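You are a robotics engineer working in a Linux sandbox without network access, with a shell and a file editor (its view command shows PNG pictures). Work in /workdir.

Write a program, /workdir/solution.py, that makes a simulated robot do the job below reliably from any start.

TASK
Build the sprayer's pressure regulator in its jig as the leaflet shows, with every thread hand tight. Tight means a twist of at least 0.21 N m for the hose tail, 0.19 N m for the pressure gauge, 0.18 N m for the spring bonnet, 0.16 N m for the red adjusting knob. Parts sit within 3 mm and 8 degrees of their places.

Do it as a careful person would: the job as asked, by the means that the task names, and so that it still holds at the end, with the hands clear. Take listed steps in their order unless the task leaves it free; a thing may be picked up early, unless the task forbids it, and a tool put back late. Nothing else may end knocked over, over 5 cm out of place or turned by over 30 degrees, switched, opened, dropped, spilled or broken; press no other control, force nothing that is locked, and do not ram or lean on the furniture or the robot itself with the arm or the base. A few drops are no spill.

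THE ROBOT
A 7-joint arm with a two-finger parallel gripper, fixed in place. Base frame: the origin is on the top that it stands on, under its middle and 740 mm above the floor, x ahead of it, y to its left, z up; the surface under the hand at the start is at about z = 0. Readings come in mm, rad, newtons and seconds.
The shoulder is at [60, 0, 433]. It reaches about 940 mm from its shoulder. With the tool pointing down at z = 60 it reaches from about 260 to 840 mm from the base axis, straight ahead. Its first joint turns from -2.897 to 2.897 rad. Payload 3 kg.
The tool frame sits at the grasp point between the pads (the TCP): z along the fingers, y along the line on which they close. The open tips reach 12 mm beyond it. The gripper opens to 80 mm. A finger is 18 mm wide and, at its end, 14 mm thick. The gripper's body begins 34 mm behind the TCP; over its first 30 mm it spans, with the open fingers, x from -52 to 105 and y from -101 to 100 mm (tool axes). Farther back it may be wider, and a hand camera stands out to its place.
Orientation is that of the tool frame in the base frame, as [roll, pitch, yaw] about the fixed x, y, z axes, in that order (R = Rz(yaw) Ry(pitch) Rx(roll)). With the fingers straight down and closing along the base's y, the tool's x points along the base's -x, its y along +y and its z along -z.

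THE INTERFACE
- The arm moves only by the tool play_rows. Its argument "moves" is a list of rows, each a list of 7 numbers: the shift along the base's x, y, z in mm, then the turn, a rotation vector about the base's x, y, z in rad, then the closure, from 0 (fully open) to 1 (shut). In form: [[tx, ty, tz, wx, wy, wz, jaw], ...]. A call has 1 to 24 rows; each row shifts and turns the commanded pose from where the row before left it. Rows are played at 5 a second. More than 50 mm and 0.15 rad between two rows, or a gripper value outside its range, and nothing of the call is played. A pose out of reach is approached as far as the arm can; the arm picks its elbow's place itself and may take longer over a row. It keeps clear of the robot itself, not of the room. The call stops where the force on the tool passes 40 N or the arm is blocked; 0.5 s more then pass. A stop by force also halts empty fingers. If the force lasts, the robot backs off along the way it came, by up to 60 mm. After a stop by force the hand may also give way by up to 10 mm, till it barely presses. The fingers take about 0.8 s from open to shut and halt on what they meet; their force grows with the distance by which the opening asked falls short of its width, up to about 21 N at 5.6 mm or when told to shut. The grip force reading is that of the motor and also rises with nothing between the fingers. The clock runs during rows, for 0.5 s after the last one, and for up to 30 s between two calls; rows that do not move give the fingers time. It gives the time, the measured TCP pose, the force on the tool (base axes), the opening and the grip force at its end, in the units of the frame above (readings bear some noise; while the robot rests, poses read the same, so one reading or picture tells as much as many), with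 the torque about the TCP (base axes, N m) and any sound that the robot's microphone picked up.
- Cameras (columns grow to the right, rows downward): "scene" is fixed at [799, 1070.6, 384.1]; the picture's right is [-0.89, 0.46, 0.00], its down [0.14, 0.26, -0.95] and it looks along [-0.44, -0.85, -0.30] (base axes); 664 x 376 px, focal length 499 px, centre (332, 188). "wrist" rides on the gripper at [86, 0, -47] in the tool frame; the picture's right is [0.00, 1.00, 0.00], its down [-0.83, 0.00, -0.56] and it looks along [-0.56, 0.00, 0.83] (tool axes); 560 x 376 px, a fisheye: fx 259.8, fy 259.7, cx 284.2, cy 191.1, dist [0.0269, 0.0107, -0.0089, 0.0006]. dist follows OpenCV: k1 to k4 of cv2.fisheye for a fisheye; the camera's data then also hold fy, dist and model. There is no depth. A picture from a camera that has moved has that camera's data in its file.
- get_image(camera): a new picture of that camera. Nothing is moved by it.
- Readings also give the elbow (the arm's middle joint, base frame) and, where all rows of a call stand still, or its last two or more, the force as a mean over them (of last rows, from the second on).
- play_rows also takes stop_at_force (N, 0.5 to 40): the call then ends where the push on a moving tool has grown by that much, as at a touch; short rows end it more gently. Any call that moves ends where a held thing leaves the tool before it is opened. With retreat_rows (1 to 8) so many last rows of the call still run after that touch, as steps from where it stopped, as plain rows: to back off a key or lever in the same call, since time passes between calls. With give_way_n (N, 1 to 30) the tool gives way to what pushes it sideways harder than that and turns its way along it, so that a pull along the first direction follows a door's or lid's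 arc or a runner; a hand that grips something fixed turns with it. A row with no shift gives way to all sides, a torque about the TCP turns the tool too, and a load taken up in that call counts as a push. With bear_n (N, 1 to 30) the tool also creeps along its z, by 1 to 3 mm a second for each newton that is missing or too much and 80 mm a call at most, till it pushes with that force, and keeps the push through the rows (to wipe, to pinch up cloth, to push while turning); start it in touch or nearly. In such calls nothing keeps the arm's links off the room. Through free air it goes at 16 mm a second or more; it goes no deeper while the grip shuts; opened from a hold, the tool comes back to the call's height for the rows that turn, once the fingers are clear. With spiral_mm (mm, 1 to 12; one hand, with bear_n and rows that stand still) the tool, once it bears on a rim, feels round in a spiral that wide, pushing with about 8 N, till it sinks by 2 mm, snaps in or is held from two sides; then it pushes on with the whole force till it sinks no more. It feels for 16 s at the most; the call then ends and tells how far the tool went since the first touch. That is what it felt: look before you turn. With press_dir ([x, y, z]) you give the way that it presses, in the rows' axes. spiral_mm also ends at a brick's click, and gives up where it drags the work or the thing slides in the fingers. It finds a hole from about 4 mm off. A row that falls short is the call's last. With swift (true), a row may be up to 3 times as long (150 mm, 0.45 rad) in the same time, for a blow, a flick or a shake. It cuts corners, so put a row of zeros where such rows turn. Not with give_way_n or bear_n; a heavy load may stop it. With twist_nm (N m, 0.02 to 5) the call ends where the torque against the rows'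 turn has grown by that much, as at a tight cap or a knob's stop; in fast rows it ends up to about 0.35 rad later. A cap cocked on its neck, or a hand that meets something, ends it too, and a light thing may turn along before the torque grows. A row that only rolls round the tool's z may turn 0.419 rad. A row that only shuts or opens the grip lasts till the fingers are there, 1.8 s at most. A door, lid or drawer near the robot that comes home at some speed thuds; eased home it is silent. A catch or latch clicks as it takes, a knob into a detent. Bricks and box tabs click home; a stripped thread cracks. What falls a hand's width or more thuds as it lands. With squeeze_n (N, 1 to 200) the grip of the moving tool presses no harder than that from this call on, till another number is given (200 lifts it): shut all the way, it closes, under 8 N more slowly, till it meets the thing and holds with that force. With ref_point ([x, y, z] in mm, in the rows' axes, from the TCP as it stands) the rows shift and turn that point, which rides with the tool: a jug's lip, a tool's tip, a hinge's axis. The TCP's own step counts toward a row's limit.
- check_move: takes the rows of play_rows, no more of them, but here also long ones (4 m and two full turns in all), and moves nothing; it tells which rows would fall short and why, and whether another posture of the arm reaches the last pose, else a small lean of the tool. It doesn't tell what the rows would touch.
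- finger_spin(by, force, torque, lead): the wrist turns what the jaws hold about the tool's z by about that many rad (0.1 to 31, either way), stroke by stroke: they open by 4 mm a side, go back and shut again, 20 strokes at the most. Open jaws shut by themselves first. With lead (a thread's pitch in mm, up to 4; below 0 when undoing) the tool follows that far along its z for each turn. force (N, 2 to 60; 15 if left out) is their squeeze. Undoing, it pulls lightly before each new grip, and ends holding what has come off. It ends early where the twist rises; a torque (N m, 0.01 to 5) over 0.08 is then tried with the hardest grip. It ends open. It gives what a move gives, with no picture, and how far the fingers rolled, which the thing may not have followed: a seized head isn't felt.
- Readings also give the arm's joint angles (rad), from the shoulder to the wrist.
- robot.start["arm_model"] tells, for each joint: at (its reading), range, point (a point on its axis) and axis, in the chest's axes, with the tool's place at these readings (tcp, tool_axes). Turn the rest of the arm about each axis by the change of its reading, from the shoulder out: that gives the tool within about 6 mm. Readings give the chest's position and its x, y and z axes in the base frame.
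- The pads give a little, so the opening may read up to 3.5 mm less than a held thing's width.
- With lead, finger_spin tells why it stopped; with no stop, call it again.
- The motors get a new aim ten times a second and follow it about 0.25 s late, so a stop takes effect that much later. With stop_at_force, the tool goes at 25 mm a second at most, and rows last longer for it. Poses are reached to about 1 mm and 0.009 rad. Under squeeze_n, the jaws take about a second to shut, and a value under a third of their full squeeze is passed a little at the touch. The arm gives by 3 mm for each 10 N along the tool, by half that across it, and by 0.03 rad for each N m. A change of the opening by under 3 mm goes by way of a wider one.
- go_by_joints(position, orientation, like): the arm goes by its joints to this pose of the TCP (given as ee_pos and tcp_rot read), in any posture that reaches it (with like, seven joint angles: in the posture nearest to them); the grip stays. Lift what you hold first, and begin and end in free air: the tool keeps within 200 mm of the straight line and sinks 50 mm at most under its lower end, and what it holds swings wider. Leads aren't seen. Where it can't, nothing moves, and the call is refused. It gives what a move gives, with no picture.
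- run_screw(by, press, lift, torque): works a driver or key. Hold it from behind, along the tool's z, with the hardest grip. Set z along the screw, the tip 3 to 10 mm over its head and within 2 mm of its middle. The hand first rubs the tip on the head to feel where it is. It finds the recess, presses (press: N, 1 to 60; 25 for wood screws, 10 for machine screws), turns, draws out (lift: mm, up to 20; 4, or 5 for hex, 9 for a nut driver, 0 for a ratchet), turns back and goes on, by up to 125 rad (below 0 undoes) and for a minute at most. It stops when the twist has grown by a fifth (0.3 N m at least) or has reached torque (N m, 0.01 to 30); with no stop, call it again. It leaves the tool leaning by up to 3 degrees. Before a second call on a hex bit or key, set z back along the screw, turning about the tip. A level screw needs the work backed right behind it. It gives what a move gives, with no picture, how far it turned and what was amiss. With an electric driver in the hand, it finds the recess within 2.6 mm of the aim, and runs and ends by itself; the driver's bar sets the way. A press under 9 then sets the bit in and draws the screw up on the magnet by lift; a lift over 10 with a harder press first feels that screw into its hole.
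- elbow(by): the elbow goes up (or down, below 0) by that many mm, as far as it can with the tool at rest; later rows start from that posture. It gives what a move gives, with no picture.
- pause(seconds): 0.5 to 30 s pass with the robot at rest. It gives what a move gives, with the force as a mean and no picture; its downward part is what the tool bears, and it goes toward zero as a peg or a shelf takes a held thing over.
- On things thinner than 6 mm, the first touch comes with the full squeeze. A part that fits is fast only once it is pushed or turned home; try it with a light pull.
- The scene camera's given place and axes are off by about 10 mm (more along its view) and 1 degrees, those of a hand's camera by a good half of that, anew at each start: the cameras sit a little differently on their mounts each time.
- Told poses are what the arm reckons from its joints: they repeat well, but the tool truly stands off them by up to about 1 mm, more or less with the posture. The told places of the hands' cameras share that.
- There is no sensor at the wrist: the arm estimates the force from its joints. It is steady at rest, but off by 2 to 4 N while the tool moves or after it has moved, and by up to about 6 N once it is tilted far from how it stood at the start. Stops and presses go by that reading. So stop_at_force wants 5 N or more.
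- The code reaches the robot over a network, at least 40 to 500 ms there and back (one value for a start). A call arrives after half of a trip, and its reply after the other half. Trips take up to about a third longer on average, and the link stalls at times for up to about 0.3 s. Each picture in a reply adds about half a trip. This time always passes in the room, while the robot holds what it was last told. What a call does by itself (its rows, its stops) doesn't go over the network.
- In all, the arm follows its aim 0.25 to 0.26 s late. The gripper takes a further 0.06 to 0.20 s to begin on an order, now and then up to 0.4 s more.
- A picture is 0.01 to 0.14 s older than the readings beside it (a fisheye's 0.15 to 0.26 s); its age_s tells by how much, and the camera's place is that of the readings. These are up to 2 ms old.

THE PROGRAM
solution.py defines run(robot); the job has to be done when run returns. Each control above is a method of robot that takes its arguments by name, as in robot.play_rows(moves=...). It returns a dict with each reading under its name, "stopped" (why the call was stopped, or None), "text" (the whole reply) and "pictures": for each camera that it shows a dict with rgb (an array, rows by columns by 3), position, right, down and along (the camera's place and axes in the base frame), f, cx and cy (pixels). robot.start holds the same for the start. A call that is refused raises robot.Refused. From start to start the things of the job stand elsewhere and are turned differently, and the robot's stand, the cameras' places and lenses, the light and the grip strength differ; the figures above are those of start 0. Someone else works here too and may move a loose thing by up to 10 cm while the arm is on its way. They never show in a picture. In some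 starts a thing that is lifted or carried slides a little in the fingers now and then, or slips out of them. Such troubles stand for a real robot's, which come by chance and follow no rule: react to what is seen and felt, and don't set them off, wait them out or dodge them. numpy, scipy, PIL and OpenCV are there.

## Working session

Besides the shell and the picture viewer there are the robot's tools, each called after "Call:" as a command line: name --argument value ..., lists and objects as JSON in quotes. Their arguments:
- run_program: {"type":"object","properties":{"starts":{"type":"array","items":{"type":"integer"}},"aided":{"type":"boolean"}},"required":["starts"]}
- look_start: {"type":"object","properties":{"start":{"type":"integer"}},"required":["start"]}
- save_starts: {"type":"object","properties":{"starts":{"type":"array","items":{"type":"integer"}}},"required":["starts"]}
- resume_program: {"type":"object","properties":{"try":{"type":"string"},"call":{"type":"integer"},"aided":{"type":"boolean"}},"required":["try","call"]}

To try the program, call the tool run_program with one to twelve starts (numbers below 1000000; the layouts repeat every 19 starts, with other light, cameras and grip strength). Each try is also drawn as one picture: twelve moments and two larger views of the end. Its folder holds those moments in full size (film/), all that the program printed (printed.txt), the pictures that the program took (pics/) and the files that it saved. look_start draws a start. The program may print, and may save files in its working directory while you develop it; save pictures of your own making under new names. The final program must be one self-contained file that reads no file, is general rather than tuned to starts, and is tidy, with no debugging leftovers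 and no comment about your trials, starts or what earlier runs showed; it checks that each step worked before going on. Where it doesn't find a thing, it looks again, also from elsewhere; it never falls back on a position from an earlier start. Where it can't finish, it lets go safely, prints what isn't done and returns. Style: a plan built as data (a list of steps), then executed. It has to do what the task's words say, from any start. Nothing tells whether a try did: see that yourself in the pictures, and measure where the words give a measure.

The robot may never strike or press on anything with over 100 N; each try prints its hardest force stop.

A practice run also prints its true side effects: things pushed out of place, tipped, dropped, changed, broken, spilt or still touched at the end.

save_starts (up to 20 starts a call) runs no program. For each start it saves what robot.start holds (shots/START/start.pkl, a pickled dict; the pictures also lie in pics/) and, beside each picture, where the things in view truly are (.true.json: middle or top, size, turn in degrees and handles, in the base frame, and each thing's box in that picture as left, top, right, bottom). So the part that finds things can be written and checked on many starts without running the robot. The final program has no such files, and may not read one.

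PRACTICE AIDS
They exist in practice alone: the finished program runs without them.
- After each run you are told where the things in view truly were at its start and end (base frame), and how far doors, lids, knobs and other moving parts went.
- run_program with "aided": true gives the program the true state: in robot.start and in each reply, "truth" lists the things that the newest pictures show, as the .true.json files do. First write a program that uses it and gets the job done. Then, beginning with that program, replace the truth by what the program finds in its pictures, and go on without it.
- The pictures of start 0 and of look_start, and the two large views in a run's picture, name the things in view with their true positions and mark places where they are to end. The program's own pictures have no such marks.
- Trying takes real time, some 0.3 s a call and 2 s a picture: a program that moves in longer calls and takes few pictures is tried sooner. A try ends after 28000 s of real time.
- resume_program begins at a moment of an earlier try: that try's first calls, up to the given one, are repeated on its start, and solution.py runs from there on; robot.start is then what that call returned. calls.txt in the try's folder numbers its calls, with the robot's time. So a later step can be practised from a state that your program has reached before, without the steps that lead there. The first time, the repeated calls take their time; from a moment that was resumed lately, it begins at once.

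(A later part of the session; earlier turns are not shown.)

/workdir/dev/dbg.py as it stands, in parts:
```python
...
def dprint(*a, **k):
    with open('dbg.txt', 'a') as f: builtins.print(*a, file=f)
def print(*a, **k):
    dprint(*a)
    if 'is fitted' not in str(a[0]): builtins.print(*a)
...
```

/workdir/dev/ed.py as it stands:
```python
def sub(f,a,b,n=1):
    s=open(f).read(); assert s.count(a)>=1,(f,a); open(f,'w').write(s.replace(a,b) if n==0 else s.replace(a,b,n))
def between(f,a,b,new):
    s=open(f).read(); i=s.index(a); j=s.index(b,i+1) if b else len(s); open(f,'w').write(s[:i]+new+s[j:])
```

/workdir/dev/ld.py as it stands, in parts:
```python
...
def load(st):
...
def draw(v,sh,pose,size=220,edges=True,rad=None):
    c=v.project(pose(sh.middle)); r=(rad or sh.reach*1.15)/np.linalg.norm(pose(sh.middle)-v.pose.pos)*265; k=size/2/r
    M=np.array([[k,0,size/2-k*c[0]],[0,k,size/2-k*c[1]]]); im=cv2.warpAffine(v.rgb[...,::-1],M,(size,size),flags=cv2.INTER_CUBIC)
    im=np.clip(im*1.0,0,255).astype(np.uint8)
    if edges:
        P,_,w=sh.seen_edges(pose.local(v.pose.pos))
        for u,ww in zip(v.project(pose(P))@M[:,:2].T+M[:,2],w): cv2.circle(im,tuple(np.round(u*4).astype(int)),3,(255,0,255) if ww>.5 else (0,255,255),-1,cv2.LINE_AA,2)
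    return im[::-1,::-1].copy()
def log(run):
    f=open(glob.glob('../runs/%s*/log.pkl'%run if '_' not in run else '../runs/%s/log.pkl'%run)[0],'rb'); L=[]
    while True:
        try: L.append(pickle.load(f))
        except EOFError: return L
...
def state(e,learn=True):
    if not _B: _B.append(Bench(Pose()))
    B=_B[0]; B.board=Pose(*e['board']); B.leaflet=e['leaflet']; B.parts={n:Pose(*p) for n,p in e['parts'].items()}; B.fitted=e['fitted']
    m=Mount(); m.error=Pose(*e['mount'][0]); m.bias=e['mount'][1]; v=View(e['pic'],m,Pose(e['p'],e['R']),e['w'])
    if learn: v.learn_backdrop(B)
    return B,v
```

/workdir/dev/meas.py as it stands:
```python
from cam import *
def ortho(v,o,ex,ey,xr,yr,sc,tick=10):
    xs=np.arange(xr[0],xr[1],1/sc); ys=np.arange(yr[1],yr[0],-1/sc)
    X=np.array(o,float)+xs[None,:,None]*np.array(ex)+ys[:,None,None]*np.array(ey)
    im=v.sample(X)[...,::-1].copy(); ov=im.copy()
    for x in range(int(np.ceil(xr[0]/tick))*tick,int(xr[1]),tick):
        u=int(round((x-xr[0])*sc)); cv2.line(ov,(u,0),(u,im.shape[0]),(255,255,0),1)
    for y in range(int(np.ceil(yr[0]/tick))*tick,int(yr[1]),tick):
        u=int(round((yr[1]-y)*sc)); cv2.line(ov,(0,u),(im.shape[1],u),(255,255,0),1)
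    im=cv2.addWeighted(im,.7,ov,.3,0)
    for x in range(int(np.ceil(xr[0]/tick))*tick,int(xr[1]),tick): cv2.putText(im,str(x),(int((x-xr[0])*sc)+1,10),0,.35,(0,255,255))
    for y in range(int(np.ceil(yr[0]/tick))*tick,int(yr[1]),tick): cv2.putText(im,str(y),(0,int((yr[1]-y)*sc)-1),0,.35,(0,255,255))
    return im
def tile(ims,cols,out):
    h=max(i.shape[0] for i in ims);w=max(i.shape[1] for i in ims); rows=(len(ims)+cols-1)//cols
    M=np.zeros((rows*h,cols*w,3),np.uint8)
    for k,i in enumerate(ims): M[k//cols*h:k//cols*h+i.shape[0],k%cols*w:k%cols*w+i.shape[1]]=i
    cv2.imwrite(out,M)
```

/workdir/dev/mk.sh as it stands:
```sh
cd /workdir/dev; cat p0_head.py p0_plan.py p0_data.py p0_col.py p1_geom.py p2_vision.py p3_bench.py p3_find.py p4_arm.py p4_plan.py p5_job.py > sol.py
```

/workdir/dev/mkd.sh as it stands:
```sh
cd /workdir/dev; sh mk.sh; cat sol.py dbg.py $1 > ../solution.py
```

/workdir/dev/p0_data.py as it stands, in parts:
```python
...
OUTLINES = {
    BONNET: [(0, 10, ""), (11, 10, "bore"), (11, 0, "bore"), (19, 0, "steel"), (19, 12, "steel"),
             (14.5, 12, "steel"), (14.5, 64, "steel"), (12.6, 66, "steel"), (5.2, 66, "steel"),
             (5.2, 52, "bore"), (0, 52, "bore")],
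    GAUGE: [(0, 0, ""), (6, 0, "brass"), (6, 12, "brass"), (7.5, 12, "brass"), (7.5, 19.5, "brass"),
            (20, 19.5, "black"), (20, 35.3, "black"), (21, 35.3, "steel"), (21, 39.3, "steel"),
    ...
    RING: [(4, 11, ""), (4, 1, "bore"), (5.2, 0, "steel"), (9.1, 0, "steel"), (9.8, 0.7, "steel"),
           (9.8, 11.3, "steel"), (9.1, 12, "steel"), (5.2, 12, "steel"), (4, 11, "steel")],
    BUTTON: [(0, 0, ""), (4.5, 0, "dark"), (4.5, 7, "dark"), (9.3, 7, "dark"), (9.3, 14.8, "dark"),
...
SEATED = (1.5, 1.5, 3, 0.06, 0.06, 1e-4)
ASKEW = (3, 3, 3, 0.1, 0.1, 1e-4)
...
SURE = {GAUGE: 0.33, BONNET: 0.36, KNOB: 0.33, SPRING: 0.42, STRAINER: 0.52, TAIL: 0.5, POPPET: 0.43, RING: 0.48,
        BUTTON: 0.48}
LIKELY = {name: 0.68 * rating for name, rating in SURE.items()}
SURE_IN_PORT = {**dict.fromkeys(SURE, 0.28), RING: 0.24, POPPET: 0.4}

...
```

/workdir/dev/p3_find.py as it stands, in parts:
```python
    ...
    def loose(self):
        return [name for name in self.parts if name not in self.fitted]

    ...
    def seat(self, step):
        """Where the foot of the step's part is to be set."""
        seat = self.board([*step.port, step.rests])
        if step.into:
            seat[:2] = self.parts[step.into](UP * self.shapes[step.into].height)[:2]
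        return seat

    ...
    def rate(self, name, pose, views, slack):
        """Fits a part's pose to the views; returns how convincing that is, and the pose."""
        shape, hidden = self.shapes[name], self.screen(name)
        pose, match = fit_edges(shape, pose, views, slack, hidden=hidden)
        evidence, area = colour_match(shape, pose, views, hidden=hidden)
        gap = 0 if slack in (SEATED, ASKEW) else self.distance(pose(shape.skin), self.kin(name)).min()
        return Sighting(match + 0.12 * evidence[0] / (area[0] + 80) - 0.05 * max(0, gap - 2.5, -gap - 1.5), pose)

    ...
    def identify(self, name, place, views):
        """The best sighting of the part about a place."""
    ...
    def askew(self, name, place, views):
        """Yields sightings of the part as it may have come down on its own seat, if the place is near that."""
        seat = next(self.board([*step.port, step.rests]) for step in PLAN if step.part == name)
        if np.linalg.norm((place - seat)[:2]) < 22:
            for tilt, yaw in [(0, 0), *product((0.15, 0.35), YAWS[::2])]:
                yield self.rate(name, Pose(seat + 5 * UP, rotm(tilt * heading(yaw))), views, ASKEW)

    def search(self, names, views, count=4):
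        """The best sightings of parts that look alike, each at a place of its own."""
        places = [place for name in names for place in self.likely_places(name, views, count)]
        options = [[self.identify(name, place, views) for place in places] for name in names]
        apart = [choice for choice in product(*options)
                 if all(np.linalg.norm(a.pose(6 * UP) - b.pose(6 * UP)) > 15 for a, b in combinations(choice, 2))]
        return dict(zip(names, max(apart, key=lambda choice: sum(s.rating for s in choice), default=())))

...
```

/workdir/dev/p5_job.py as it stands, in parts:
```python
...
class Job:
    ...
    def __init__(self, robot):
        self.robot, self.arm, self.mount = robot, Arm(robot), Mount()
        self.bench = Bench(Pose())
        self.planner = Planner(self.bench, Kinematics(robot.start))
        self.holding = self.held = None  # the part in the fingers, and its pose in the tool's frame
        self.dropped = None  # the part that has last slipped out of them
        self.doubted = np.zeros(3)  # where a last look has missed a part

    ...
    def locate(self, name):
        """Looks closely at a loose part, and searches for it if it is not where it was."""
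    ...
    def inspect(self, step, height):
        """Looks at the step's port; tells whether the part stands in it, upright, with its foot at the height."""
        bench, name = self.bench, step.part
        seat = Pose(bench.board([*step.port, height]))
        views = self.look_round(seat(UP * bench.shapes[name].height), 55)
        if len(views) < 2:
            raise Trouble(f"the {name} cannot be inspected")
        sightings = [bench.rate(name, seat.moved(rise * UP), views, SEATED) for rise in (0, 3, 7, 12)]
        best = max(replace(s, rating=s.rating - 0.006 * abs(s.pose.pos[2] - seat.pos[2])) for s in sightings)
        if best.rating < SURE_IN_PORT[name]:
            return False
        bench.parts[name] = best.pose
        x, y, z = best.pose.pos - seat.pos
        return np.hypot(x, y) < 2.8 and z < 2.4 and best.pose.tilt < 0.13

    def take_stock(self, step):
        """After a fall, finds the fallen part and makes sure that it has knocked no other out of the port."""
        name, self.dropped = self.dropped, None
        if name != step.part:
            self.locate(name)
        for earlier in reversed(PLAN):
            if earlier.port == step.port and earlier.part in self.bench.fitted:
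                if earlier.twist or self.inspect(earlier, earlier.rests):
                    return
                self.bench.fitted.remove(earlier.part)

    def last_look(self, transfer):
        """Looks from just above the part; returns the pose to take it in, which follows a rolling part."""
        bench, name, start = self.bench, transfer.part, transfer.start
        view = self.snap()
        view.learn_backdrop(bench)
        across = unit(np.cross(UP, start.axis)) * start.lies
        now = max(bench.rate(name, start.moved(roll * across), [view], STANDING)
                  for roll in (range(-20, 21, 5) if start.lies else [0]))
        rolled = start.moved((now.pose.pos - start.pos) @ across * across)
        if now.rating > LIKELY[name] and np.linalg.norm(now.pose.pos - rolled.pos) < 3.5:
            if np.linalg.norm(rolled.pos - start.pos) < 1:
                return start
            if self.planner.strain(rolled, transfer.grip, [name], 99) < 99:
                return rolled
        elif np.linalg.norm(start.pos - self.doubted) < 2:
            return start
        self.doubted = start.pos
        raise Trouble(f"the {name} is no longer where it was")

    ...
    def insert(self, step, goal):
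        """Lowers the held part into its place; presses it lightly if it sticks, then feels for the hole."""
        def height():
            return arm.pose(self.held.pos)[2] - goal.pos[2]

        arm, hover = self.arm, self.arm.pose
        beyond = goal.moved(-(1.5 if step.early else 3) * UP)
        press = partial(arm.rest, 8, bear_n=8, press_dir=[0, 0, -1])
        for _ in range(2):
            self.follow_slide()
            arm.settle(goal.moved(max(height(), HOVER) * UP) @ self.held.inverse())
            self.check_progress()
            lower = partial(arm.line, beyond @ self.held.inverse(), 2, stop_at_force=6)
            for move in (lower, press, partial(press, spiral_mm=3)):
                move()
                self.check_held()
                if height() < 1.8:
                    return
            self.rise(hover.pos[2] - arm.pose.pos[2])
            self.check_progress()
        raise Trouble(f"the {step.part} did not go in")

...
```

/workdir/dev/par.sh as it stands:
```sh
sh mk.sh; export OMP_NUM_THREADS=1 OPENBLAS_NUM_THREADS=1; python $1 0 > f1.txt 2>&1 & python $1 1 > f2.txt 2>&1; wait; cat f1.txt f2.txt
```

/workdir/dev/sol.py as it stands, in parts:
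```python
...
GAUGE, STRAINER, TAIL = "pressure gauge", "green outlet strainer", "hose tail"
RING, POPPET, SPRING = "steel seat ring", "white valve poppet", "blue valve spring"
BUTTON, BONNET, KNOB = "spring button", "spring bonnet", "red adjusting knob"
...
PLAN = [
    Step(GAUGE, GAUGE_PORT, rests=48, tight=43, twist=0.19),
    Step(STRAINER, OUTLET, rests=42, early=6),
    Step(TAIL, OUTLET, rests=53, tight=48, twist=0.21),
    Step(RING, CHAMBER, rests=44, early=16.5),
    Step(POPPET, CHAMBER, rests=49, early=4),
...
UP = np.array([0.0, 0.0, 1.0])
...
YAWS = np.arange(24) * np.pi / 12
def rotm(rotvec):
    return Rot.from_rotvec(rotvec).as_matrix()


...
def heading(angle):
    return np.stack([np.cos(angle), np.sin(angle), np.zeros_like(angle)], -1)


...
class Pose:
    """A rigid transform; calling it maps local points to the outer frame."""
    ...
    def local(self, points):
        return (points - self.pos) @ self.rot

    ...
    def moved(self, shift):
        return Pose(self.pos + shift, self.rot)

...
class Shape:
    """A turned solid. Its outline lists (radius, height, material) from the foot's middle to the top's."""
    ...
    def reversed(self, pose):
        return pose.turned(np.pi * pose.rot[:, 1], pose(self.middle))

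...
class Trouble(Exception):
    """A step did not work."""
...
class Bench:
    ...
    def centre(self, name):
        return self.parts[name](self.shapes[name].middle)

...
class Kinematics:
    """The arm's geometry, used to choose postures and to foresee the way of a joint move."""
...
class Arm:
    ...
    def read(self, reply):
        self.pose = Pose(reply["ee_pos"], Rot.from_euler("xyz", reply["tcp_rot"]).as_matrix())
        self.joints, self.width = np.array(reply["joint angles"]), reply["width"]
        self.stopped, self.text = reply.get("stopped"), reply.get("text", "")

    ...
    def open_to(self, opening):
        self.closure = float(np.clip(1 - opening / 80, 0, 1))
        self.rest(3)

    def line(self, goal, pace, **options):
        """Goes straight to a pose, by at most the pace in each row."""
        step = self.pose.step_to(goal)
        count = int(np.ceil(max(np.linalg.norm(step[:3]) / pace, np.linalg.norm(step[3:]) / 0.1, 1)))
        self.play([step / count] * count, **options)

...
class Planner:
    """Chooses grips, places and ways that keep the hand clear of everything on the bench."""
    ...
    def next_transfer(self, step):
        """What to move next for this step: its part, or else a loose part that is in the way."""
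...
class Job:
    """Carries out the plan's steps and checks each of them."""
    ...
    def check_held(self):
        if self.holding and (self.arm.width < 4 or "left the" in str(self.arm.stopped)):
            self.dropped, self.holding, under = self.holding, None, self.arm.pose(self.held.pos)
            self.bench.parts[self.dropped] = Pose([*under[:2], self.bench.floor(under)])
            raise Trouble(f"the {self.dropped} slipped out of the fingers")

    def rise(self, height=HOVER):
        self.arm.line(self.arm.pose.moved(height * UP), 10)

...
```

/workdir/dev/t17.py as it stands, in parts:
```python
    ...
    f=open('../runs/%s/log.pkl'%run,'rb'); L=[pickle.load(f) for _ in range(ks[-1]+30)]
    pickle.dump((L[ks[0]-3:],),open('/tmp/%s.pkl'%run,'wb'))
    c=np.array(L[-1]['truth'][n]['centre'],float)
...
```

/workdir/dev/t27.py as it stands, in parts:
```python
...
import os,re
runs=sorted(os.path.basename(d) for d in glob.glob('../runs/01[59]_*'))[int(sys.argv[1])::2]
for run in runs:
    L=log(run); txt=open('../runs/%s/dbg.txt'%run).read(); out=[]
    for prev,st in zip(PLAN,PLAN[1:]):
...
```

View /tmp/a.png

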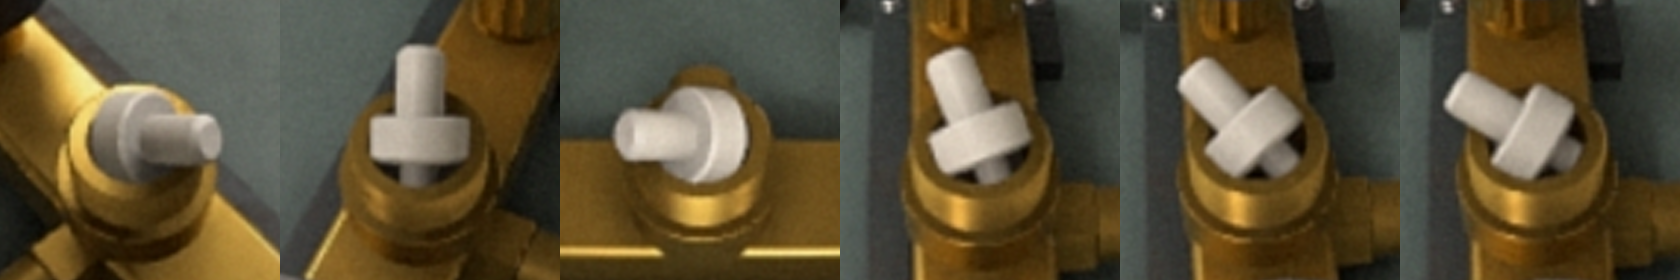

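```bash
cd /workdir/dev; cat > e.py <<'E'
from ed import *
sub('p5_job.py','''        sightings = [bench.rate(name, seat.moved(rise * UP), views, SEATED) for rise in (0, 3, 7, 12)]
        best = max(replace(s, rating=s.rating - 0.006 * abs(s.pose.pos[2] - seat.pos[2])) for s in sightings)
''','''        best = bench.on_seat(name, seat, views)
''')
sub('p3_find.py','''    def search(self, names''','''    def on_seat(self, name, seat, views):
        """The part's sighting upright over its seat, unless another pose clearly fits better."""
        sightings = [self.rate(name, seat.moved(rise * UP), views, SEATED) for rise in (0, 3, 7, 12)]
        upright = max(replace(s, rating=s.rating - 0.006 * abs(s.pose.pos[2] - seat.pos[2])) for s in sightings)
        rival = self.identify(name, seat(self.shapes[name].middle), views)
        return rival if rival.rating > max(upright.rating + 0.1, SURE[name]) else upright

    def search(self, names''')
sub('p3_find.py','''            for tilt, yaw in [(0, 0), *product((0.15, 0.35), YAWS[::2])]:
                yield self.rate(name, Pose(seat + 5 * UP, rotm(tilt * heading(yaw))), views, ASKEW)
''','''            upright = Pose(seat + 5 * UP)
            tilted = [Pose(upright.pos, rotm(tilt * heading(yaw))) for tilt in (0.15, 0.35, 0.6) for yaw in YAWS[::2]]
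            for pose in (upright, self.shapes[name].reversed(upright), *tilted):
                yield self.rate(name, pose, views, ASKEW)
''')
between('p5_job.py','    def take_stock','    def last_look','''    def take_stock(self, step):
        """After a mishap, makes sure that the part before the step's is still in its place."""
        bench, earlier = self.bench, PLAN[PLAN.index(step) - 1]
        name, self.astray = self.astray, None
        if name != step.part and name in bench.loose():
            self.locate(name)
        if not earlier.twist and not self.inspect(earlier, earlier.rests):
            self.astray = bench.fitted.pop()

''')
s=open('p5_job.py').read().replace('self.dropped','self.astray').replace('# the part that has last slipped out of them','# the part that has last slipped out of them or failed to go in')
s=s.replace('''        raise Trouble(f"the {step.part} did not go in")''','''        self.astray = step.part
        raise Trouble(f"the {step.part} did not go in")''')
open('p5_job.py','w').write(s)
sub('p0_data.py','SURE_IN_PORT = {**dict.fromkeys(SURE, 0.28), RING: 0.24, POPPET: 0.4}','SURE_IN_PORT = {**SURE, GAUGE: 0.28, TAIL: 0.33, RING: 0.24}')
E
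python e.py; sed -n '/def take_stock/,/def last_look/p' p5_job.py | head -14; cat > t30.py <<'E'
from ld import *
import os,re
runs=sorted(os.path.basename(d) for d in glob.glob('../runs/01[59]_*')+glob.glob('../runs/021_*'))[int(sys.argv[1])::2]
for run in runs:
    L=log(run); txt=open('../runs/%s/dbg.txt'%run).read(); out=[]
    for k,name,h in re.findall(r'v(\d+) inspect (\D+) \S+ True \(want ([0-9.]+)',txt):
        k=int(k); V=[state(e)[1] for e in L[k-3:k]]; B,_=state(L[k-1],False); st=next(s for s in PLAN if s.part==name); seat=Pose(B.board([*st.port,float(h)]))
        s=max(replace(s,rating=s.rating-.006*abs(s.pose.pos[2]-seat.pos[2])) for s in [B.rate(st.part,seat.moved(r*UP),V,SEATED) for r in (0,3,7,12)])
        r=B.identify(name,seat(B.shapes[name].middle),V)
        if r.rating>s.rating+.04 or s.rating<SURE_IN_PORT[name]+.1: out.append('%s %.2f rival %.2f tilt %.0f d %s'%(name.split()[-1],s.rating,r.rating,np.degrees(r.pose.tilt),(r.pose.pos-seat.pos).round()))
    print(run,' | '.join(out),flush=True)
E
timeout 570 sh par.sh t30.py; python lint.py
```

```text
    def take_stock(self, step):
        """After a mishap, makes sure that the part before the step's is still in its place."""
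        bench, earlier = self.bench, PLAN[PLAN.index(step) - 1]
        name, self.astray = self.astray, None
        if name != step.part and name in bench.loose():
            self.locate(name)
        if not earlier.twist and not self.inspect(earlier, earlier.rests):
            self.astray = bench.fitted.pop()

    def last_look(self, transfer):
unused def run 1597
```

```bash
cd /workdir/dev; cat f1.txt f2.txt; pgrep -f t30.py; cat > t31.py <<'E'
from ld import *
S=pickle.load(open('../shots/0/start.pkl','rb')); K=Kinematics(S)
L=log('021_start204'); k=69; V=[state(e)[1] for e in L[k-3:k]]; B,_=state(L[k-1],False); st=PLAN[4]
t0=time.time(); s=B.on_seat(POPPET,Pose(B.board([*st.port,st.rests])),V); print(s.rating,np.degrees(s.pose.tilt),time.time()-t0)
B.parts[POPPET]=s.pose; P=Planner(B,K); t=P.next_transfer(st); print(t.part,t.step,t.grip.width,t.grip.tool.pos,B.board.local(t.goal.pos),np.degrees((t.start@t.grip.tool).tilt),np.degrees((t.goal@t.grip.tool).tilt))
E
python t31.py
```

```text
015_start112 ring 0.39 rival 0.51 tilt 1 d [-0.  0. -0.]
015_start78 ring 0.33 rival 0.48 tilt 1 d [-0. -0. -1.]
015_start82 ring 0.36 rival 0.49 tilt 1 d [-0. -0. -1.]
015_start89 
019_start190 ring 0.48 rival 0.59 tilt 0 d [ 0.  1. -0.]
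019_start192 
019_start195 ring 0.45 rival 0.49 tilt 1 d [ 0. -0. -0.]
019_start198 ring 0.48 rival 0.59 tilt 2 d [ 1. -0. -0.]
015_start77 ring 0.40 rival 0.48 tilt 1 d [ 0. -0.  0.]
015_start79 ring 0.45 rival 0.55 tilt 1 d [-0. -0. -0.]
015_start86 
015_start93 ring 0.44 rival 0.55 tilt 1 d [-0. -0. -0.]
019_start191 ring 0.39 rival 0.49 tilt 0 d [-0.  0. -0.] | ring 0.41 rival 0.49 tilt 1 d [-0. -0. -0.]
019_start194 ring 0.42 rival 0.52 tilt 1 d [ 0. -0. -1.]
019_start197 ring 0.40 rival 0.55 tilt 1 d [-0.  0. -0.] | ring 0.41 rival 0.52 tilt 1 d [-0. -0. -0.] | ring 0.42 rival 0.54 tilt 1 d [-0.  0. -0.]
019_start199 ring 0.43 rival 0.53 tilt 1 d [-1.  0. -0.]
0.7817482565048801 57.16716150755108 4.350555181503296
white valve poppet Step(part='white valve poppet', port=(0, -10), rests=49, early=4, into='', tight=0, twist=0) 9.8 [-2.48  0.   32.47] [ -0. -10.  49.] 168.00000000000003 134.83283849244893
```

```bash
cd /workdir/dev; sed -i 's/(5.2, 12, "steel"), (4, 11, "steel")\]/(5.2, 12, "steel"), (4, 11, "bore")]/' p0_data.py; cat > t32.py <<'E'
from ld import *
import os,re
runs=sorted(os.path.basename(d) for d in glob.glob('../runs/01[59]_*')+glob.glob('../runs/021_*'))[int(sys.argv[1])::2]
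new=Shape(OUTLINES[RING]); old=Shape(OUTLINES[RING][:-1]+[(4,11,'steel')])
for run in runs:
    L=log(run); txt=open('../runs/%s/dbg.txt'%run).read(); out=[]
    k=int(re.search(r'v(\d+) inspect steel seat ring \S+ True',txt)[1])
    for E,j in ((L[k-3:k],k-1),([dict(e,**{k:L[12][k] for k in ('board','mount','leaflet')}) for e in L[8:11]],12)):
        V=[state(e)[1] for e in E]; B,_=state(L[j],False); B.shapes[RING]=new; seat=Pose(B.board([0,-10,44])); s=B.on_seat(RING,seat,V)
        out.append('%.2f z%.1f t%.0f'%(s.rating,B.board.local(s.pose.pos)[2],np.degrees(s.pose.tilt)))
    k=int(re.search(r'v(\d+) next_transfer steel seat ring',txt)[1]); V=[state(e)[1] for e in L[k-3:k]]; B,_=state(L[k],False)
    for sh in (old,new):
        B.shapes[RING]=sh; s=B.identify(RING,B.centre(RING),V); out.append('loose %.2f t%.0f'%(s.rating,np.degrees(s.pose.tilt)))
    out.append('as button %.2f'%B.identify(BUTTON,B.centre(RING),V).rating)
    print(run,' | '.join(out),flush=True)
E
timeout 570 sh par.sh t32.py
```

```text
015_start112 0.51 z44.0 t1 | 0.14 z53.2 t3 | loose 0.48 t73 | loose 0.48 t72 | as button 0.38
015_start78 0.48 z43.5 t1 | 0.19 z53.3 t3 | loose 0.74 t0 | loose 0.74 t0 | as button 0.57
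015_start82 0.49 z43.3 t1 | 0.13 z53.1 t3 | loose 0.66 t0 | loose 0.66 t0 | as button 0.51
015_start89 0.46 z44.2 t1 | 0.15 z52.9 t2 | loose 0.81 t90 | loose 0.80 t90 | as button 0.45
019_start190 0.59 z43.8 t0 | 0.15 z53.0 t3 | loose 0.77 t0 | loose 0.77 t0 | as button 0.49
019_start192 0.43 z43.9 t1 | 0.11 z53.2 t3 | loose 0.66 t0 | loose 0.65 t0 | as button 0.49
019_start195 0.43 z43.6 t1 | 0.12 z53.2 t3 | loose 0.72 t0 | loose 0.72 t0 | as button 0.50
019_start198 0.59 z43.7 t2 | 0.16 z53.4 t3 | loose 0.72 t0 | loose 0.72 t0 | as button 0.63
021_start193 0.57 z43.7 t0 | 0.19 z53.1 t2 | loose 0.76 t0 | loose 0.76 t0 | as button 0.56
021_start200 0.46 z43.7 t0 | 0.12 z53.1 t3 | loose 0.69 t0 | loose 0.69 t0 | as button 0.50
021_start203 0.50 z43.9 t2 | 0.14 z53.2 t2 | loose 0.77 t90 | loose 0.76 t90 | as button 0.44
021_start206 0.42 z43.5 t0 | 0.13 z53.2 t3 | loose 0.74 t0 | loose 0.72 t0 | as button 0.50
015_start77 0.40 z44.1 t1 | 0.11 z53.0 t2 | loose 0.80 t0 | loose 0.80 t0 | as button 0.50
015_start79 0.55 z43.8 t1 | 0.16 z52.8 t2 | loose 0.74 t0 | loose 0.74 t0 | as button 0.65
015_start86 0.47 z44.0 t1 | 0.11 z53.2 t3 | loose 0.75 t0 | loose 0.75 t0 | as button 0.47
015_start93 0.55 z43.7 t1 | 0.11 z53.1 t4 | loose 0.52 t90 | loose 0.51 t90 | as button 0.35
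019_start191 0.41 z43.8 t2 | 0.14 z53.1 t3 | loose 0.78 t0 | loose 0.78 t0 | as button 0.54
019_start194 0.43 z43.6 t0 | 0.15 z53.2 t3 | loose 0.70 t0 | loose 0.70 t0 | as button 0.47
019_start197 0.55 z43.6 t1 | 0.14 z53.2 t2 | loose 0.74 t0 | loose 0.74 t0 | as button 0.57
019_start199 0.53 z43.8 t1 | 0.13 z53.2 t2 | loose 0.73 t0 | loose 0.73 t0 | as button 0.55
021_start196 0.51 z43.3 t1 | 0.10 z53.2 t2 | loose 0.71 t0 | loose 0.71 t0 | as button 0.46
021_start202 0.39 z43.6 t2 | 0.10 z44.8 t1 | loose 0.60 t0 | loose 0.60 t0 | as button 0.47
021_start204 0.52 z43.7 t1 | 0.12 z53.2 t2 | loose 0.74 t0 | loose 0.74 t0 | as button 0.49
021_start207 0.49 z43.9 t0 | 0.17 z52.9 t3 | loose 0.49 t90 | loose 0.48 t90 | as button 0.39
```

```bash
cd /workdir/dev; sed -i 's/SURE_IN_PORT = .*/SURE_IN_PORT = {**SURE, TAIL: 0.33, RING: 0.27}/' p0_data.py; cat > x3.py <<'E'

_insert = Job.insert; _rng = []; _done = set()
def _t(self, step, goal):
    if not _rng: _rng.append(np.random.default_rng(int(self.robot.start['pictures']['wrist']['rgb'].sum())))
    rng = _rng[0]
    if step.part not in _done and rng.random() < .55:
        _done.add(step.part)
        self.arm.line(self.arm.pose.moved([*rng.normal(0, 5, 2), 0]), 10)
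        dprint('DROP', self.holding, self.bench.board.local(self.arm.pose(self.held.pos)).round()); self.arm.open_to(self.arm.width + 12); self.arm.open_to(0)
        if self.arm.width > 4: self.arm.open_to(self.arm.width + 12); self.rise(); self.arm.open_to(0)
        self.check_held()
    _done.add(step.part)
    _insert(self, step, goal)
Job.insert = _t
E
sh mkd.sh x3.py
```

```text
(no output)
```

Call:
run_program --starts '[209,211,213,216,218,220,223,227]' --aided true

```text
start 209: the program ran to its end; ended at 1628 s after 570 calls; force stops 0; side effects: none; picture: runs/022_start209/film.png
truly, at the start (base frame, mm): steel seat ring middle [461.0, 445.0, 20.0], turned -22.0 degrees; white valve poppet middle [379.0, 423.0, 15.0], turned -39.0 degrees; blue valve spring middle [618.0, 390.0, 29.0], turned 143.0 degrees; spring button middle [578.0, 274.0, 22.0], turned 167.0 degrees; green outlet strainer middle [632.0, 562.0, 26.0], turned 161.0 degrees; hose tail middle [502.0, 571.0, 24.0], turned 30.0 degrees; pressure gauge middle [384.0, 193.0, 34.0], turned -126.0 degrees; spring bonnet middle [377.0, 105.0, 47.0], turned 101.0 degrees; red adjusting knob middle [495.0, 168.0, 33.0], turned -32.0 degrees; regulator leaflet middle [683.0, 122.0, 133.0], turned -136.0 degrees; regulator body middle [482.0, 296.0, 39.0], turned -135.0 degrees; regulator board middle [481.0, 297.0, 16.0], turned -135.0 degrees
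truly, at the end (base frame, mm): hose tail middle [517.0, 347.0, 72.0], turned -56.0 degrees; pressure gauge middle [430.0, 259.0, 63.0], turned 123.0 degrees; spring bonnet middle [474.0, 303.0, 85.0], turned -79.0 degrees; red adjusting knob middle [474.0, 303.0, 124.0], turned 15.0 degrees; regulator body middle [482.0, 296.0, 39.0], turned -135.0 degrees; regulator board middle [481.0, 297.0, 16.0], turned -135.0 degrees; regulator leaflet middle [683.0, 122.0, 133.0], turned -136.0 degrees
Trying again, as the spring bonnet slipped out of the fingers.
END fitted 9 real 2427 cpu 238 sim 1628 pics 124 grip 41

start 211: the program ran to its end; ended at 830 s after 278 calls; force stops 0; side effects: none; picture: runs/022_start211/film.png
truly, at the start (base frame, mm): steel seat ring middle [247.0, 498.0, 20.0], turned -70.0 degrees; white valve poppet middle [274.0, 439.0, 15.0], turned 176.0 degrees; blue valve spring middle [277.0, 583.0, 29.0], turned 87.0 degrees; spring button middle [124.0, 314.0, 22.0], turned -102.0 degrees; green outlet strainer middle [202.0, 393.0, 26.0], turned -144.0 degrees; hose tail middle [153.0, 647.0, 38.0], turned -7.0 degrees; pressure gauge middle [283.0, 730.0, 34.0], turned -50.0 degrees; spring bonnet middle [346.0, 683.0, 47.0], turned 169.0 degrees; red adjusting knob middle [253.0, 800.0, 33.0], turned -107.0 degrees
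truly, at the end (base frame, mm): steel seat ring middle [247.0, 498.0, 20.0], turned -70.0 degrees; white valve poppet middle [274.0, 439.0, 15.0], turned 176.0 degrees; blue valve spring middle [277.0, 583.0, 29.0], turned 87.0 degrees; spring button middle [124.0, 314.0, 22.0], turned -103.0 degrees; green outlet strainer middle [43.0, 664.0, 12.0], turned 0.0 degrees; hose tail middle [153.0, 647.0, 38.0], turned -7.0 degrees; pressure gauge middle [206.0, 588.0, 63.0], turned 38.0 degrees; spring bonnet middle [346.0, 683.0, 47.0], turned 168.0 degrees; red adjusting knob middle [253.0, 800.0, 33.0], turned -107.0 degrees; regulator body middle [155.0, 552.0, 39.0], turned 45.0 degrees; regulator board middle [156.0, 552.0, 16.0], turned 45.0 degrees; regulator leaflet middle [-101.0, 679.0, 133.0], turned 46.0 degrees
Trying again, as the pressure gauge slipped out of the fingers.
Trying again, as the green outlet strainer slipped out of the fingers.
Trying again, as there is no room to take the green outlet strainer.
Trying again, as there is no room to take the green outlet strainer.
Trying again, as there is no room to take the green outlet strainer.
Trying again, as there is no room to take the green outlet strainer.
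Trying again, as there is no room to take the green outlet strainer.
Trying again, as there is no room to take the green outlet strainer.
Trying again, as there is no room to take the green outlet strainer.
Trying again, as there is no room to take the green outlet strainer.
Trying again, as there is no room to take the green outlet strainer.
Stopped, as there is no room to take the green outlet strainer. Not fitted: green outlet strainer, hose tail, steel seat ring, white valve poppet, blue valve spring, spring button, spring bonnet, red adjusting knob.
END fitted 1 real 3180 cpu 1742 sim 830 pics 71 grip 21

start 213: the program ran to its end; ended at 2056 s after 963 calls; force stops 0; side effects: none; picture: runs/022_start213/film.png
truly, at the start (base frame, mm): steel seat ring middle [165.0, 679.0, 20.0], turned -103.0 degrees; white valve poppet middle [374.0, 681.0, 29.0], turned 148.0 degrees; blue valve spring middle [416.0, 597.0, 29.0], turned 57.0 degrees; spring button middle [164.0, 631.0, 22.0], turned 61.0 degrees; green outlet strainer middle [418.0, 450.0, 26.0], turned -18.0 degrees; hose tail middle [212.0, 547.0, 38.0], turned 9.0 degrees; pressure gauge middle [278.0, 211.0, 34.0], turned -126.0 degrees; spring bonnet middle [345.0, 321.0, 47.0], turned 156.0 degrees; red adjusting knob middle [416.0, 536.0, 33.0], turned -8.0 degrees; regulator body middle [281.0, 500.0, 39.0], turned -90.0 degrees; regulator board middle [280.0, 500.0, 16.0], turned -90.0 degrees; regulator leaflet middle [560.0, 500.0, 133.0], turned -90.0 degrees
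truly, at the end (base frame, mm): hose tail middle [270.0, 562.0, 72.0], turned -62.0 degrees; pressure gauge middle [269.0, 438.0, 63.0], turned 56.0 degrees; spring bonnet middle [270.0, 500.0, 85.0], turned -144.0 degrees; red adjusting knob middle [270.0, 500.0, 124.0], turned -13.0 degrees; regulator body middle [281.0, 500.0, 39.0], turned -90.0 degrees; regulator board middle [280.0, 500.0, 16.0], turned -90.0 degrees; regulator leaflet middle [560.0, 500.0, 133.0], turned -90.0 degrees
Trying again, as the pressure gauge slipped out of the fingers.
Trying again, as the hose tail slipped out of the fingers.
Trying again, as the white valve poppet slipped out of the fingers.
Trying again, as the blue valve spring slipped out of the fingers.
Trying again, as the spring button slipped out of the fingers.
Trying again, as the spring bonnet slipped out of the fingers.
Trying again, as the red adjusting knob slipped out of the fingers.
END fitted 9 real 3001 cpu 382 sim 2056 pics 211 grip 23

start 216: the program ran to its end; ended at 2423 s after 966 calls; force stops 0; side effects: none; picture: runs/022_start216/film.png
truly, at the start (base frame, mm): steel seat ring middle [121.0, 561.0, 20.0], turned -85.0 degrees; white valve poppet middle [216.0, 373.0, 29.0], turned -35.0 degrees; blue valve spring middle [269.0, 590.0, 29.0], turned 134.0 degrees; spring button middle [177.0, 589.0, 22.0], turned 52.0 degrees; green outlet strainer middle [136.0, 294.0, 26.0], turned -149.0 degrees; hose tail middle [74.0, 421.0, 38.0], turned 79.0 degrees; pressure gauge middle [441.0, 629.0, 34.0], turned -21.0 degrees; spring bonnet middle [198.0, 641.0, 47.0], turned -163.0 degrees; red adjusting knob middle [239.0, 477.0, 33.0], turned 138.0 degrees; regulator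 leaflet middle [-24.0, 702.0, 133.0], turned 45.0 degrees
truly, at the end (base frame, mm): hose tail middle [154.0, 465.0, 72.0], turned -135.0 degrees; pressure gauge middle [241.0, 553.0, 63.0], turned -137.0 degrees; spring bonnet middle [198.0, 509.0, 85.0], turned -125.0 degrees; red adjusting knob middle [198.0, 509.0, 124.0], turned -44.0 degrees; regulator body middle [190.0, 517.0, 39.0], turned 45.0 degrees; regulator board middle [191.0, 516.0, 16.0], turned 45.0 degrees; regulator leaflet middle [-24.0, 702.0, 133.0], turned 45.0 degrees
Trying again, as the pressure gauge slipped out of the fingers.
Trying again, as the green outlet strainer slipped out of the fingers.
Trying again, as the hose tail slipped out of the fingers.
Trying again, as the steel seat ring slipped out of the fingers.
Trying again, as the blue valve spring slipped out of the fingers.
Trying again, as the spring bonnet slipped out of the fingers.
END fitted 9 real 3489 cpu 482 sim 2423 pics 204 grip 23

start 218: the program ran to its end; ended at 1921 s after 730 calls; force stops 0; side effects: none; picture: runs/022_start218/film.png
truly, at the start (base frame, mm): steel seat ring middle [526.0, -154.0, 20.0], turned -86.0 degrees; white valve poppet middle [431.0, -160.0, 29.0], turned -126.0 degrees; blue valve spring middle [308.0, -202.0, 29.0], turned -91.0 degrees; spring button middle [262.0, -279.0, 22.0], turned 100.0 degrees; green outlet strainer middle [226.0, -237.0, 26.0], turned 88.0 degrees; hose tail middle [359.0, -32.0, 38.0], turned -178.0 degrees; pressure gauge middle [311.0, -380.0, 20.0], turned -3.0 degrees; spring bonnet middle [437.0, -368.0, 47.0], turned -176.0 degrees; red adjusting knob middle [543.0, -337.0, 33.0], turned 171.0 degrees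; regulator body middle [411.0, -225.0, 39.0], turned -45.0 degrees
truly, at the end (base frame, mm): hose tail middle [359.0, -190.0, 72.0], turned 140.0 degrees; pressure gauge middle [447.0, -277.0, 63.0], turned -17.0 degrees; spring bonnet middle [403.0, -233.0, 85.0], turned -30.0 degrees; red adjusting knob middle [403.0, -233.0, 124.0], turned -114.0 degrees; regulator body middle [410.0, -225.0, 39.0], turned -45.0 degrees; regulator board middle [410.0, -226.0, 16.0], turned -45.0 degrees; regulator leaflet middle [572.0, 1.0, 133.0], turned -42.0 degrees
Trying again, as the green outlet strainer slipped out of the fingers.
Trying again, as the blue valve spring slipped out of the fingers.
Trying again, as the spring bonnet slipped out of the fingers.
Trying again, as the red adjusting knob slipped out of the fingers.
END fitted 9 real 2869 cpu 302 sim 1920 pics 159 grip 45

start 220: the program ran to its end; ended at 1788 s after 696 calls; force stops 0; side effects: none; picture: runs/022_start220/film.png
truly, at the start (base frame, mm): steel seat ring middle [356.0, 765.0, 20.0], turned 116.0 degrees; white valve poppet middle [369.0, 707.0, 29.0], turned 53.0 degrees; blue valve spring middle [65.0, 547.0, 15.0], turned 103.0 degrees; spring button middle [67.0, 704.0, 8.0], turned 62.0 degrees; green outlet strainer middle [305.0, 567.0, 26.0], turned 65.0 degrees; hose tail middle [179.0, 768.0, 38.0], turned -125.0 degrees; pressure gauge middle [141.0, 511.0, 34.0], turned -132.0 degrees; spring bonnet middle [300.0, 282.0, 47.0], turned 99.0 degrees; red adjusting knob middle [316.0, 501.0, 33.0], turned 145.0 degrees; regulator leaflet middle [510.0, 510.0, 133.0], turned -89.0 degrees
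truly, at the end (base frame, mm): hose tail middle [220.0, 612.0, 72.0], turned -83.0 degrees; pressure gauge middle [219.0, 488.0, 63.0], turned -51.0 degrees; spring bonnet middle [220.0, 550.0, 85.0], turned 164.0 degrees; red adjusting knob middle [220.0, 550.0, 124.0], turned 121.0 degrees; regulator body middle [231.0, 550.0, 39.0], turned -90.0 degrees; regulator board middle [230.0, 550.0, 16.0], turned -90.0 degrees; regulator leaflet middle [510.0, 510.0, 133.0], turned -89.0 degrees
Trying again, as the hose tail slipped out of the fingers.
Trying again, as the steel seat ring slipped out of the fingers.
Trying again, as the spring bonnet slipped out of the fingers.
Trying again, as the red adjusting knob slipped out of the fingers.
END fitted 9 real 2693 cpu 268 sim 1788 pics 147 grip 37

start 223: the program ran to its end; ended at 3439 s after 1913 calls; force stops 0; side effects: none; picture: runs/022_start223/film.png
truly, at the start (base frame, mm): steel seat ring middle [315.0, 211.0, 20.0], turned 51.0 degrees; white valve poppet middle [516.0, 514.0, 15.0], turned 115.0 degrees; blue valve spring middle [360.0, 343.0, 15.0], turned 24.0 degrees; spring button middle [505.0, 329.0, 22.0], turned -142.0 degrees; green outlet strainer middle [559.0, 370.0, 26.0], turned 125.0 degrees; hose tail middle [568.0, 481.0, 38.0], turned -74.0 degrees; pressure gauge middle [644.0, 212.0, 34.0], turned -79.0 degrees; spring bonnet middle [480.0, 408.0, 47.0], turned 22.0 degrees; red adjusting knob middle [308.0, 279.0, 19.0], turned 38.0 degrees; regulator body middle [482.0, 225.0, 39.0], turned -135.0 degrees; regulator board middle [481.0, 226.0, 16.0], turned -135.0 degrees
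truly, at the end (base frame, mm): white valve poppet middle [474.0, 234.0, 66.0], turned 134.0 degrees; blue valve spring middle [478.0, 239.0, 82.0], turned 79.0 degrees; spring button middle [482.0, 245.0, 96.0], turned 177.0 degrees; hose tail middle [518.0, 276.0, 72.0], turned -138.0 degrees; pressure gauge middle [429.0, 189.0, 63.0], turned 6.0 degrees; spring bonnet middle [413.0, 333.0, 30.0], turned 122.0 degrees; red adjusting knob middle [308.0, 279.0, 19.0], turned 38.0 degrees; regulator body middle [481.0, 225.0, 39.0], turned -135.0 degrees; regulator board middle [481.0, 226.0, 16.0], turned -135.0 degrees; regulator leaflet middle [692.0, 41.0, 133.0], turned -136.0 degrees
Trying again, as the pressure gauge slipped out of the fingers.
Trying again, as the arm refused a move.
Trying again, as the hose tail slipped out of the fingers.
Trying again, as the blue valve spring slipped out of the fingers.
Trying again, as the spring button slipped out of the fingers.
Trying again, as the spring bonnet slipped out of the fingers.
Trying again, as the spring button is nowhere to be seen.
Trying again, as the spring button is nowhere to be seen.
Trying again, as the spring button is nowhere to be seen.
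Trying again, as the spring button is nowhere to be seen.
Trying again, as the spring button is nowhere to be seen.
Trying again, as the spring button is nowhere to be seen.
Trying again, as the spring button is nowhere to be seen.
Trying again, as the spring button is nowhere to be seen.
Trying again, as the spring button is nowhere to be seen.
Stopped, as the spring button is nowhere to be seen. Not fitted: spring button, spring bonnet, red adjusting knob.
END fitted 6 real 4264 cpu 809 sim 3439 pics 537 grip 26

start 227: the program ran to its end; ended at 1562 s after 709 calls; force stops 0; side effects: none; picture: runs/022_start227/film.png
truly, at the start (base frame, mm): steel seat ring middle [322.0, 0.0, 20.0], turned -171.0 degrees; white valve poppet middle [325.0, 194.0, 29.0], turned 95.0 degrees; blue valve spring middle [323.0, 271.0, 29.0], turned 100.0 degrees; spring button middle [286.0, 4.0, 22.0], turned 105.0 degrees; green outlet strainer middle [400.0, 195.0, 26.0], turned -49.0 degrees; hose tail middle [387.0, 6.0, 38.0], turned 13.0 degrees; pressure gauge middle [529.0, 251.0, 34.0], turned 49.0 degrees; spring bonnet middle [511.0, 47.0, 47.0], turned -6.0 degrees; red adjusting knob middle [679.0, 86.0, 33.0], turned 26.0 degrees; regulator leaflet middle [482.0, 413.0, 133.0], turned 0.0 degrees; regulator body middle [450.0, 131.0, 39.0], turned 0.0 degrees; regulator board middle [450.0, 130.0, 16.0], turned 0.0 degrees
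truly, at the end (base frame, mm): white valve poppet middle [450.0, 120.0, 64.0], turned 170.0 degrees; blue valve spring middle [450.0, 119.0, 80.0], turned 54.0 degrees; spring button middle [478.0, 133.0, 48.0], turned 74.0 degrees; hose tail middle [388.0, 120.0, 72.0], turned 80.0 degrees; pressure gauge middle [512.0, 119.0, 63.0], turned 19.0 degrees; spring bonnet middle [511.0, 47.0, 47.0], turned -6.0 degrees; red adjusting knob middle [679.0, 86.0, 33.0], turned 26.0 degrees; regulator body middle [450.0, 131.0, 39.0], turned 0.0 degrees; regulator board middle [450.0, 130.0, 16.0], turned 0.0 degrees; regulator leaflet middle [482.0, 413.0, 133.0], turned 0.0 degrees
Trying again, as the hose tail slipped out of the fingers.
Trying again, as the white valve poppet slipped out of the fingers.
Trying again, as the blue valve spring slipped out of the fingers.
Trying again, as the spring button slipped out of the fingers.
Trying again, as there is no room to take the spring button.
Trying again, as there is no room to take the spring button.
Trying again, as there is no room to take the spring button.
Trying again, as there is no room to take the spring button.
Trying again, as there is no room to take the spring button.
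Trying again, as there is no room to take the spring button.
Trying again, as there is no room to take the spring button.
Trying again, as there is no room to take the spring button.
Trying again, as there is no room to take the spring button.
Stopped, as there is no room to take the spring button. Not fitted: spring button, spring bonnet, red adjusting knob.
END fitted 6 real 2319 cpu 395 sim 1562 pics 172 grip 43
```

```bash
cd /workdir/dev; cat > t33.py <<'E'
from ld import *
import re
ims=[]
for run,name,pat in (('022_start211',STRAINER,'there is no room'),('022_start223',BUTTON,'spring button is nowhere'),('022_start227',BUTTON,'there is no room')):
    L=log(run); txt=open('../runs/%s/dbg.txt'%run).read(); txt=txt[:txt.index(pat)]
    k=int(re.findall(r'v(\d+) %s'%('inspect' if '223' in run else 'identify'),txt)[-1]); pickle.dump(L[k-3:k+1],open('/tmp/%s.pkl'%run,'wb'))
    print('\n'.join(l[:170] for l in txt.split('\n') if 'POSTURE' not in l)[-(1700 if '223' in run else 500):])
    for i in range(k-3,k):
        B,v=state(L[i],False); c=np.array(L[k-1]['truth'][name]['centre']); ims.append(draw(v,B.shapes[name],Pose(c-B.shapes[name].middle),400,False,60))
    print(B.leaflet)
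cv2.imwrite('/tmp/a.png',np.vstack([np.hstack(ims[i:i+3]) for i in (0,3,6)]))
E
python t33.py
```

```text
r 0.14 False (want 42) at [-62.9 -17.   69.5] tilt 0 (err [  80.5 -169.2   57.9] true tilt 180) [11s]
#146 t=359 v35 identify green outlet strainer 0.14 at [-62.2 -10.2  53.5] tilt 180 (err [  76.1 -163.9   41.9] true tilt 180) [3s]
#166 t=396 v41 identify green outlet strainer 0.54 at [  0.6 159.1  11.3] tilt 180 (err [ 0.5  0.1 -0.3] true tilt 180) [4s]
#177 t=411 v44 identify green outlet strainer 0.55 at [  0.7 159.1  11.3] tilt 180 (err [ 0.7  0.1 -0.3] true tilt 180) [3s]
Trying again, as 
[174.98   0.02   0.56]
.1  90.6] [12s]
#691 t=1430 v145 inspect spring button 0.71 True (want 88) at [  0.5 -10.5  95.5] tilt 1 (err [-0.3 -0.3  0.2] true tilt 0) [20s]
The spring button is fitted.
#700 t=1446 v148 identify spring bonnet 0.59 at [-128.2 -128.9   46.9] tilt 0 (err [ 0.1 -0.6  0.5] true tilt 0) [1s]
#700 t=1446 v148 next_transfer spring bonnet tilt 0>0 lean 0>0 w 29/41 tcp [ 0.  0. 52.] to [  0. -10.  58.] [0s]
#703 t=1450 v149 last_look 0.53 rolled 0.0 [2s]
DROP spring bonnet [ -9. -13. 111.]
Trying again, as the spring bonnet slipped out of the fingers.
#730 t=1489 v152 inspect spring bonnet 0.09 False (want 58) at [ -9.5 -13.1  97. ] tilt 0 (err [ 65.  -91.3  67.6] true tilt 95) [21s]
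#739 t=1504 v155 identify spring bonnet 0.09 at [  5.3 -32.2  86. ] tilt 30 (err [ 41.  -88.3  56.6] true tilt 95) [7s]
#757 t=1546 v161 identify spring bonnet 0.47 at [ -27.5 -123.6   30.5] tilt 95 (err [-0.4 -0.4  1.1] true tilt 95) [5s]
#766 t=1561 v164 inspect spring button 0.68 False (want 88) at [  0.5 -10.5  95.5] tilt 1 (err [ -9.3 -12.3   0.2] true tilt 25) [16s]
#775 t=1575 v167 inspect spring button 0.19 False (want 88) at [  0.5 -10.5  95.5] tilt 1 (err [ -9.3 -12.3   0.2] true tilt 25) [16s]
#784 t=1589 v170 identify spring button 0.20 at [-5.4 -9.5 97.5] tilt 31 (err [-4.5 -8.8  2.1] true tilt 25) [7s]
#802 t=1625 v176 identify spring button 0.22 at [  68.1 -140.8   23.2] tilt 90 (err [-149.2   32.2  -72.1] true tilt 25) [4s]
#813 t=1640 v179 identify spring button 0.41 at [-71.4  16.7  35.3] tilt 56 (err [ 60.8  19.3 -60. ] true tilt 25) [2s]
#879 t=1746 v201 identify spring button 0.26 at [-21.6  14.4  22.2] tilt 56 (err [ 23.9 -14.3 -73.2] true tilt 25) [1s]
Trying again, as the 
[180.71  -0.03   0.57]
s]
#579 t=1236 v133 identify spring button 0.21 at [18.5 -7.2 72. ] tilt 180 (err [ -9.3 -10.3  24.2] true tilt 51) [4s]
#598 t=1271 v139 identify spring button 0.59 at [27.6  2.8 47.2] tilt 50 (err [-0.1 -0.3 -0.6] true tilt 51) [2s]
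#607 t=1284 v142 inspect blue valve spring 0.80 True (want 65) at [ -0.1 -11.   79.6] tilt 1 (err [ 0.1 -0.1 -0.1] true tilt 0) [18s]
#617 t=1299 v145 identify spring button 0.57 at [27.7  2.8 47.3] tilt 51 (err [-0.1 -0.3 -0.4] true tilt 51) [4s]
Trying again, as 
[183.65   0.01   0.56]
```

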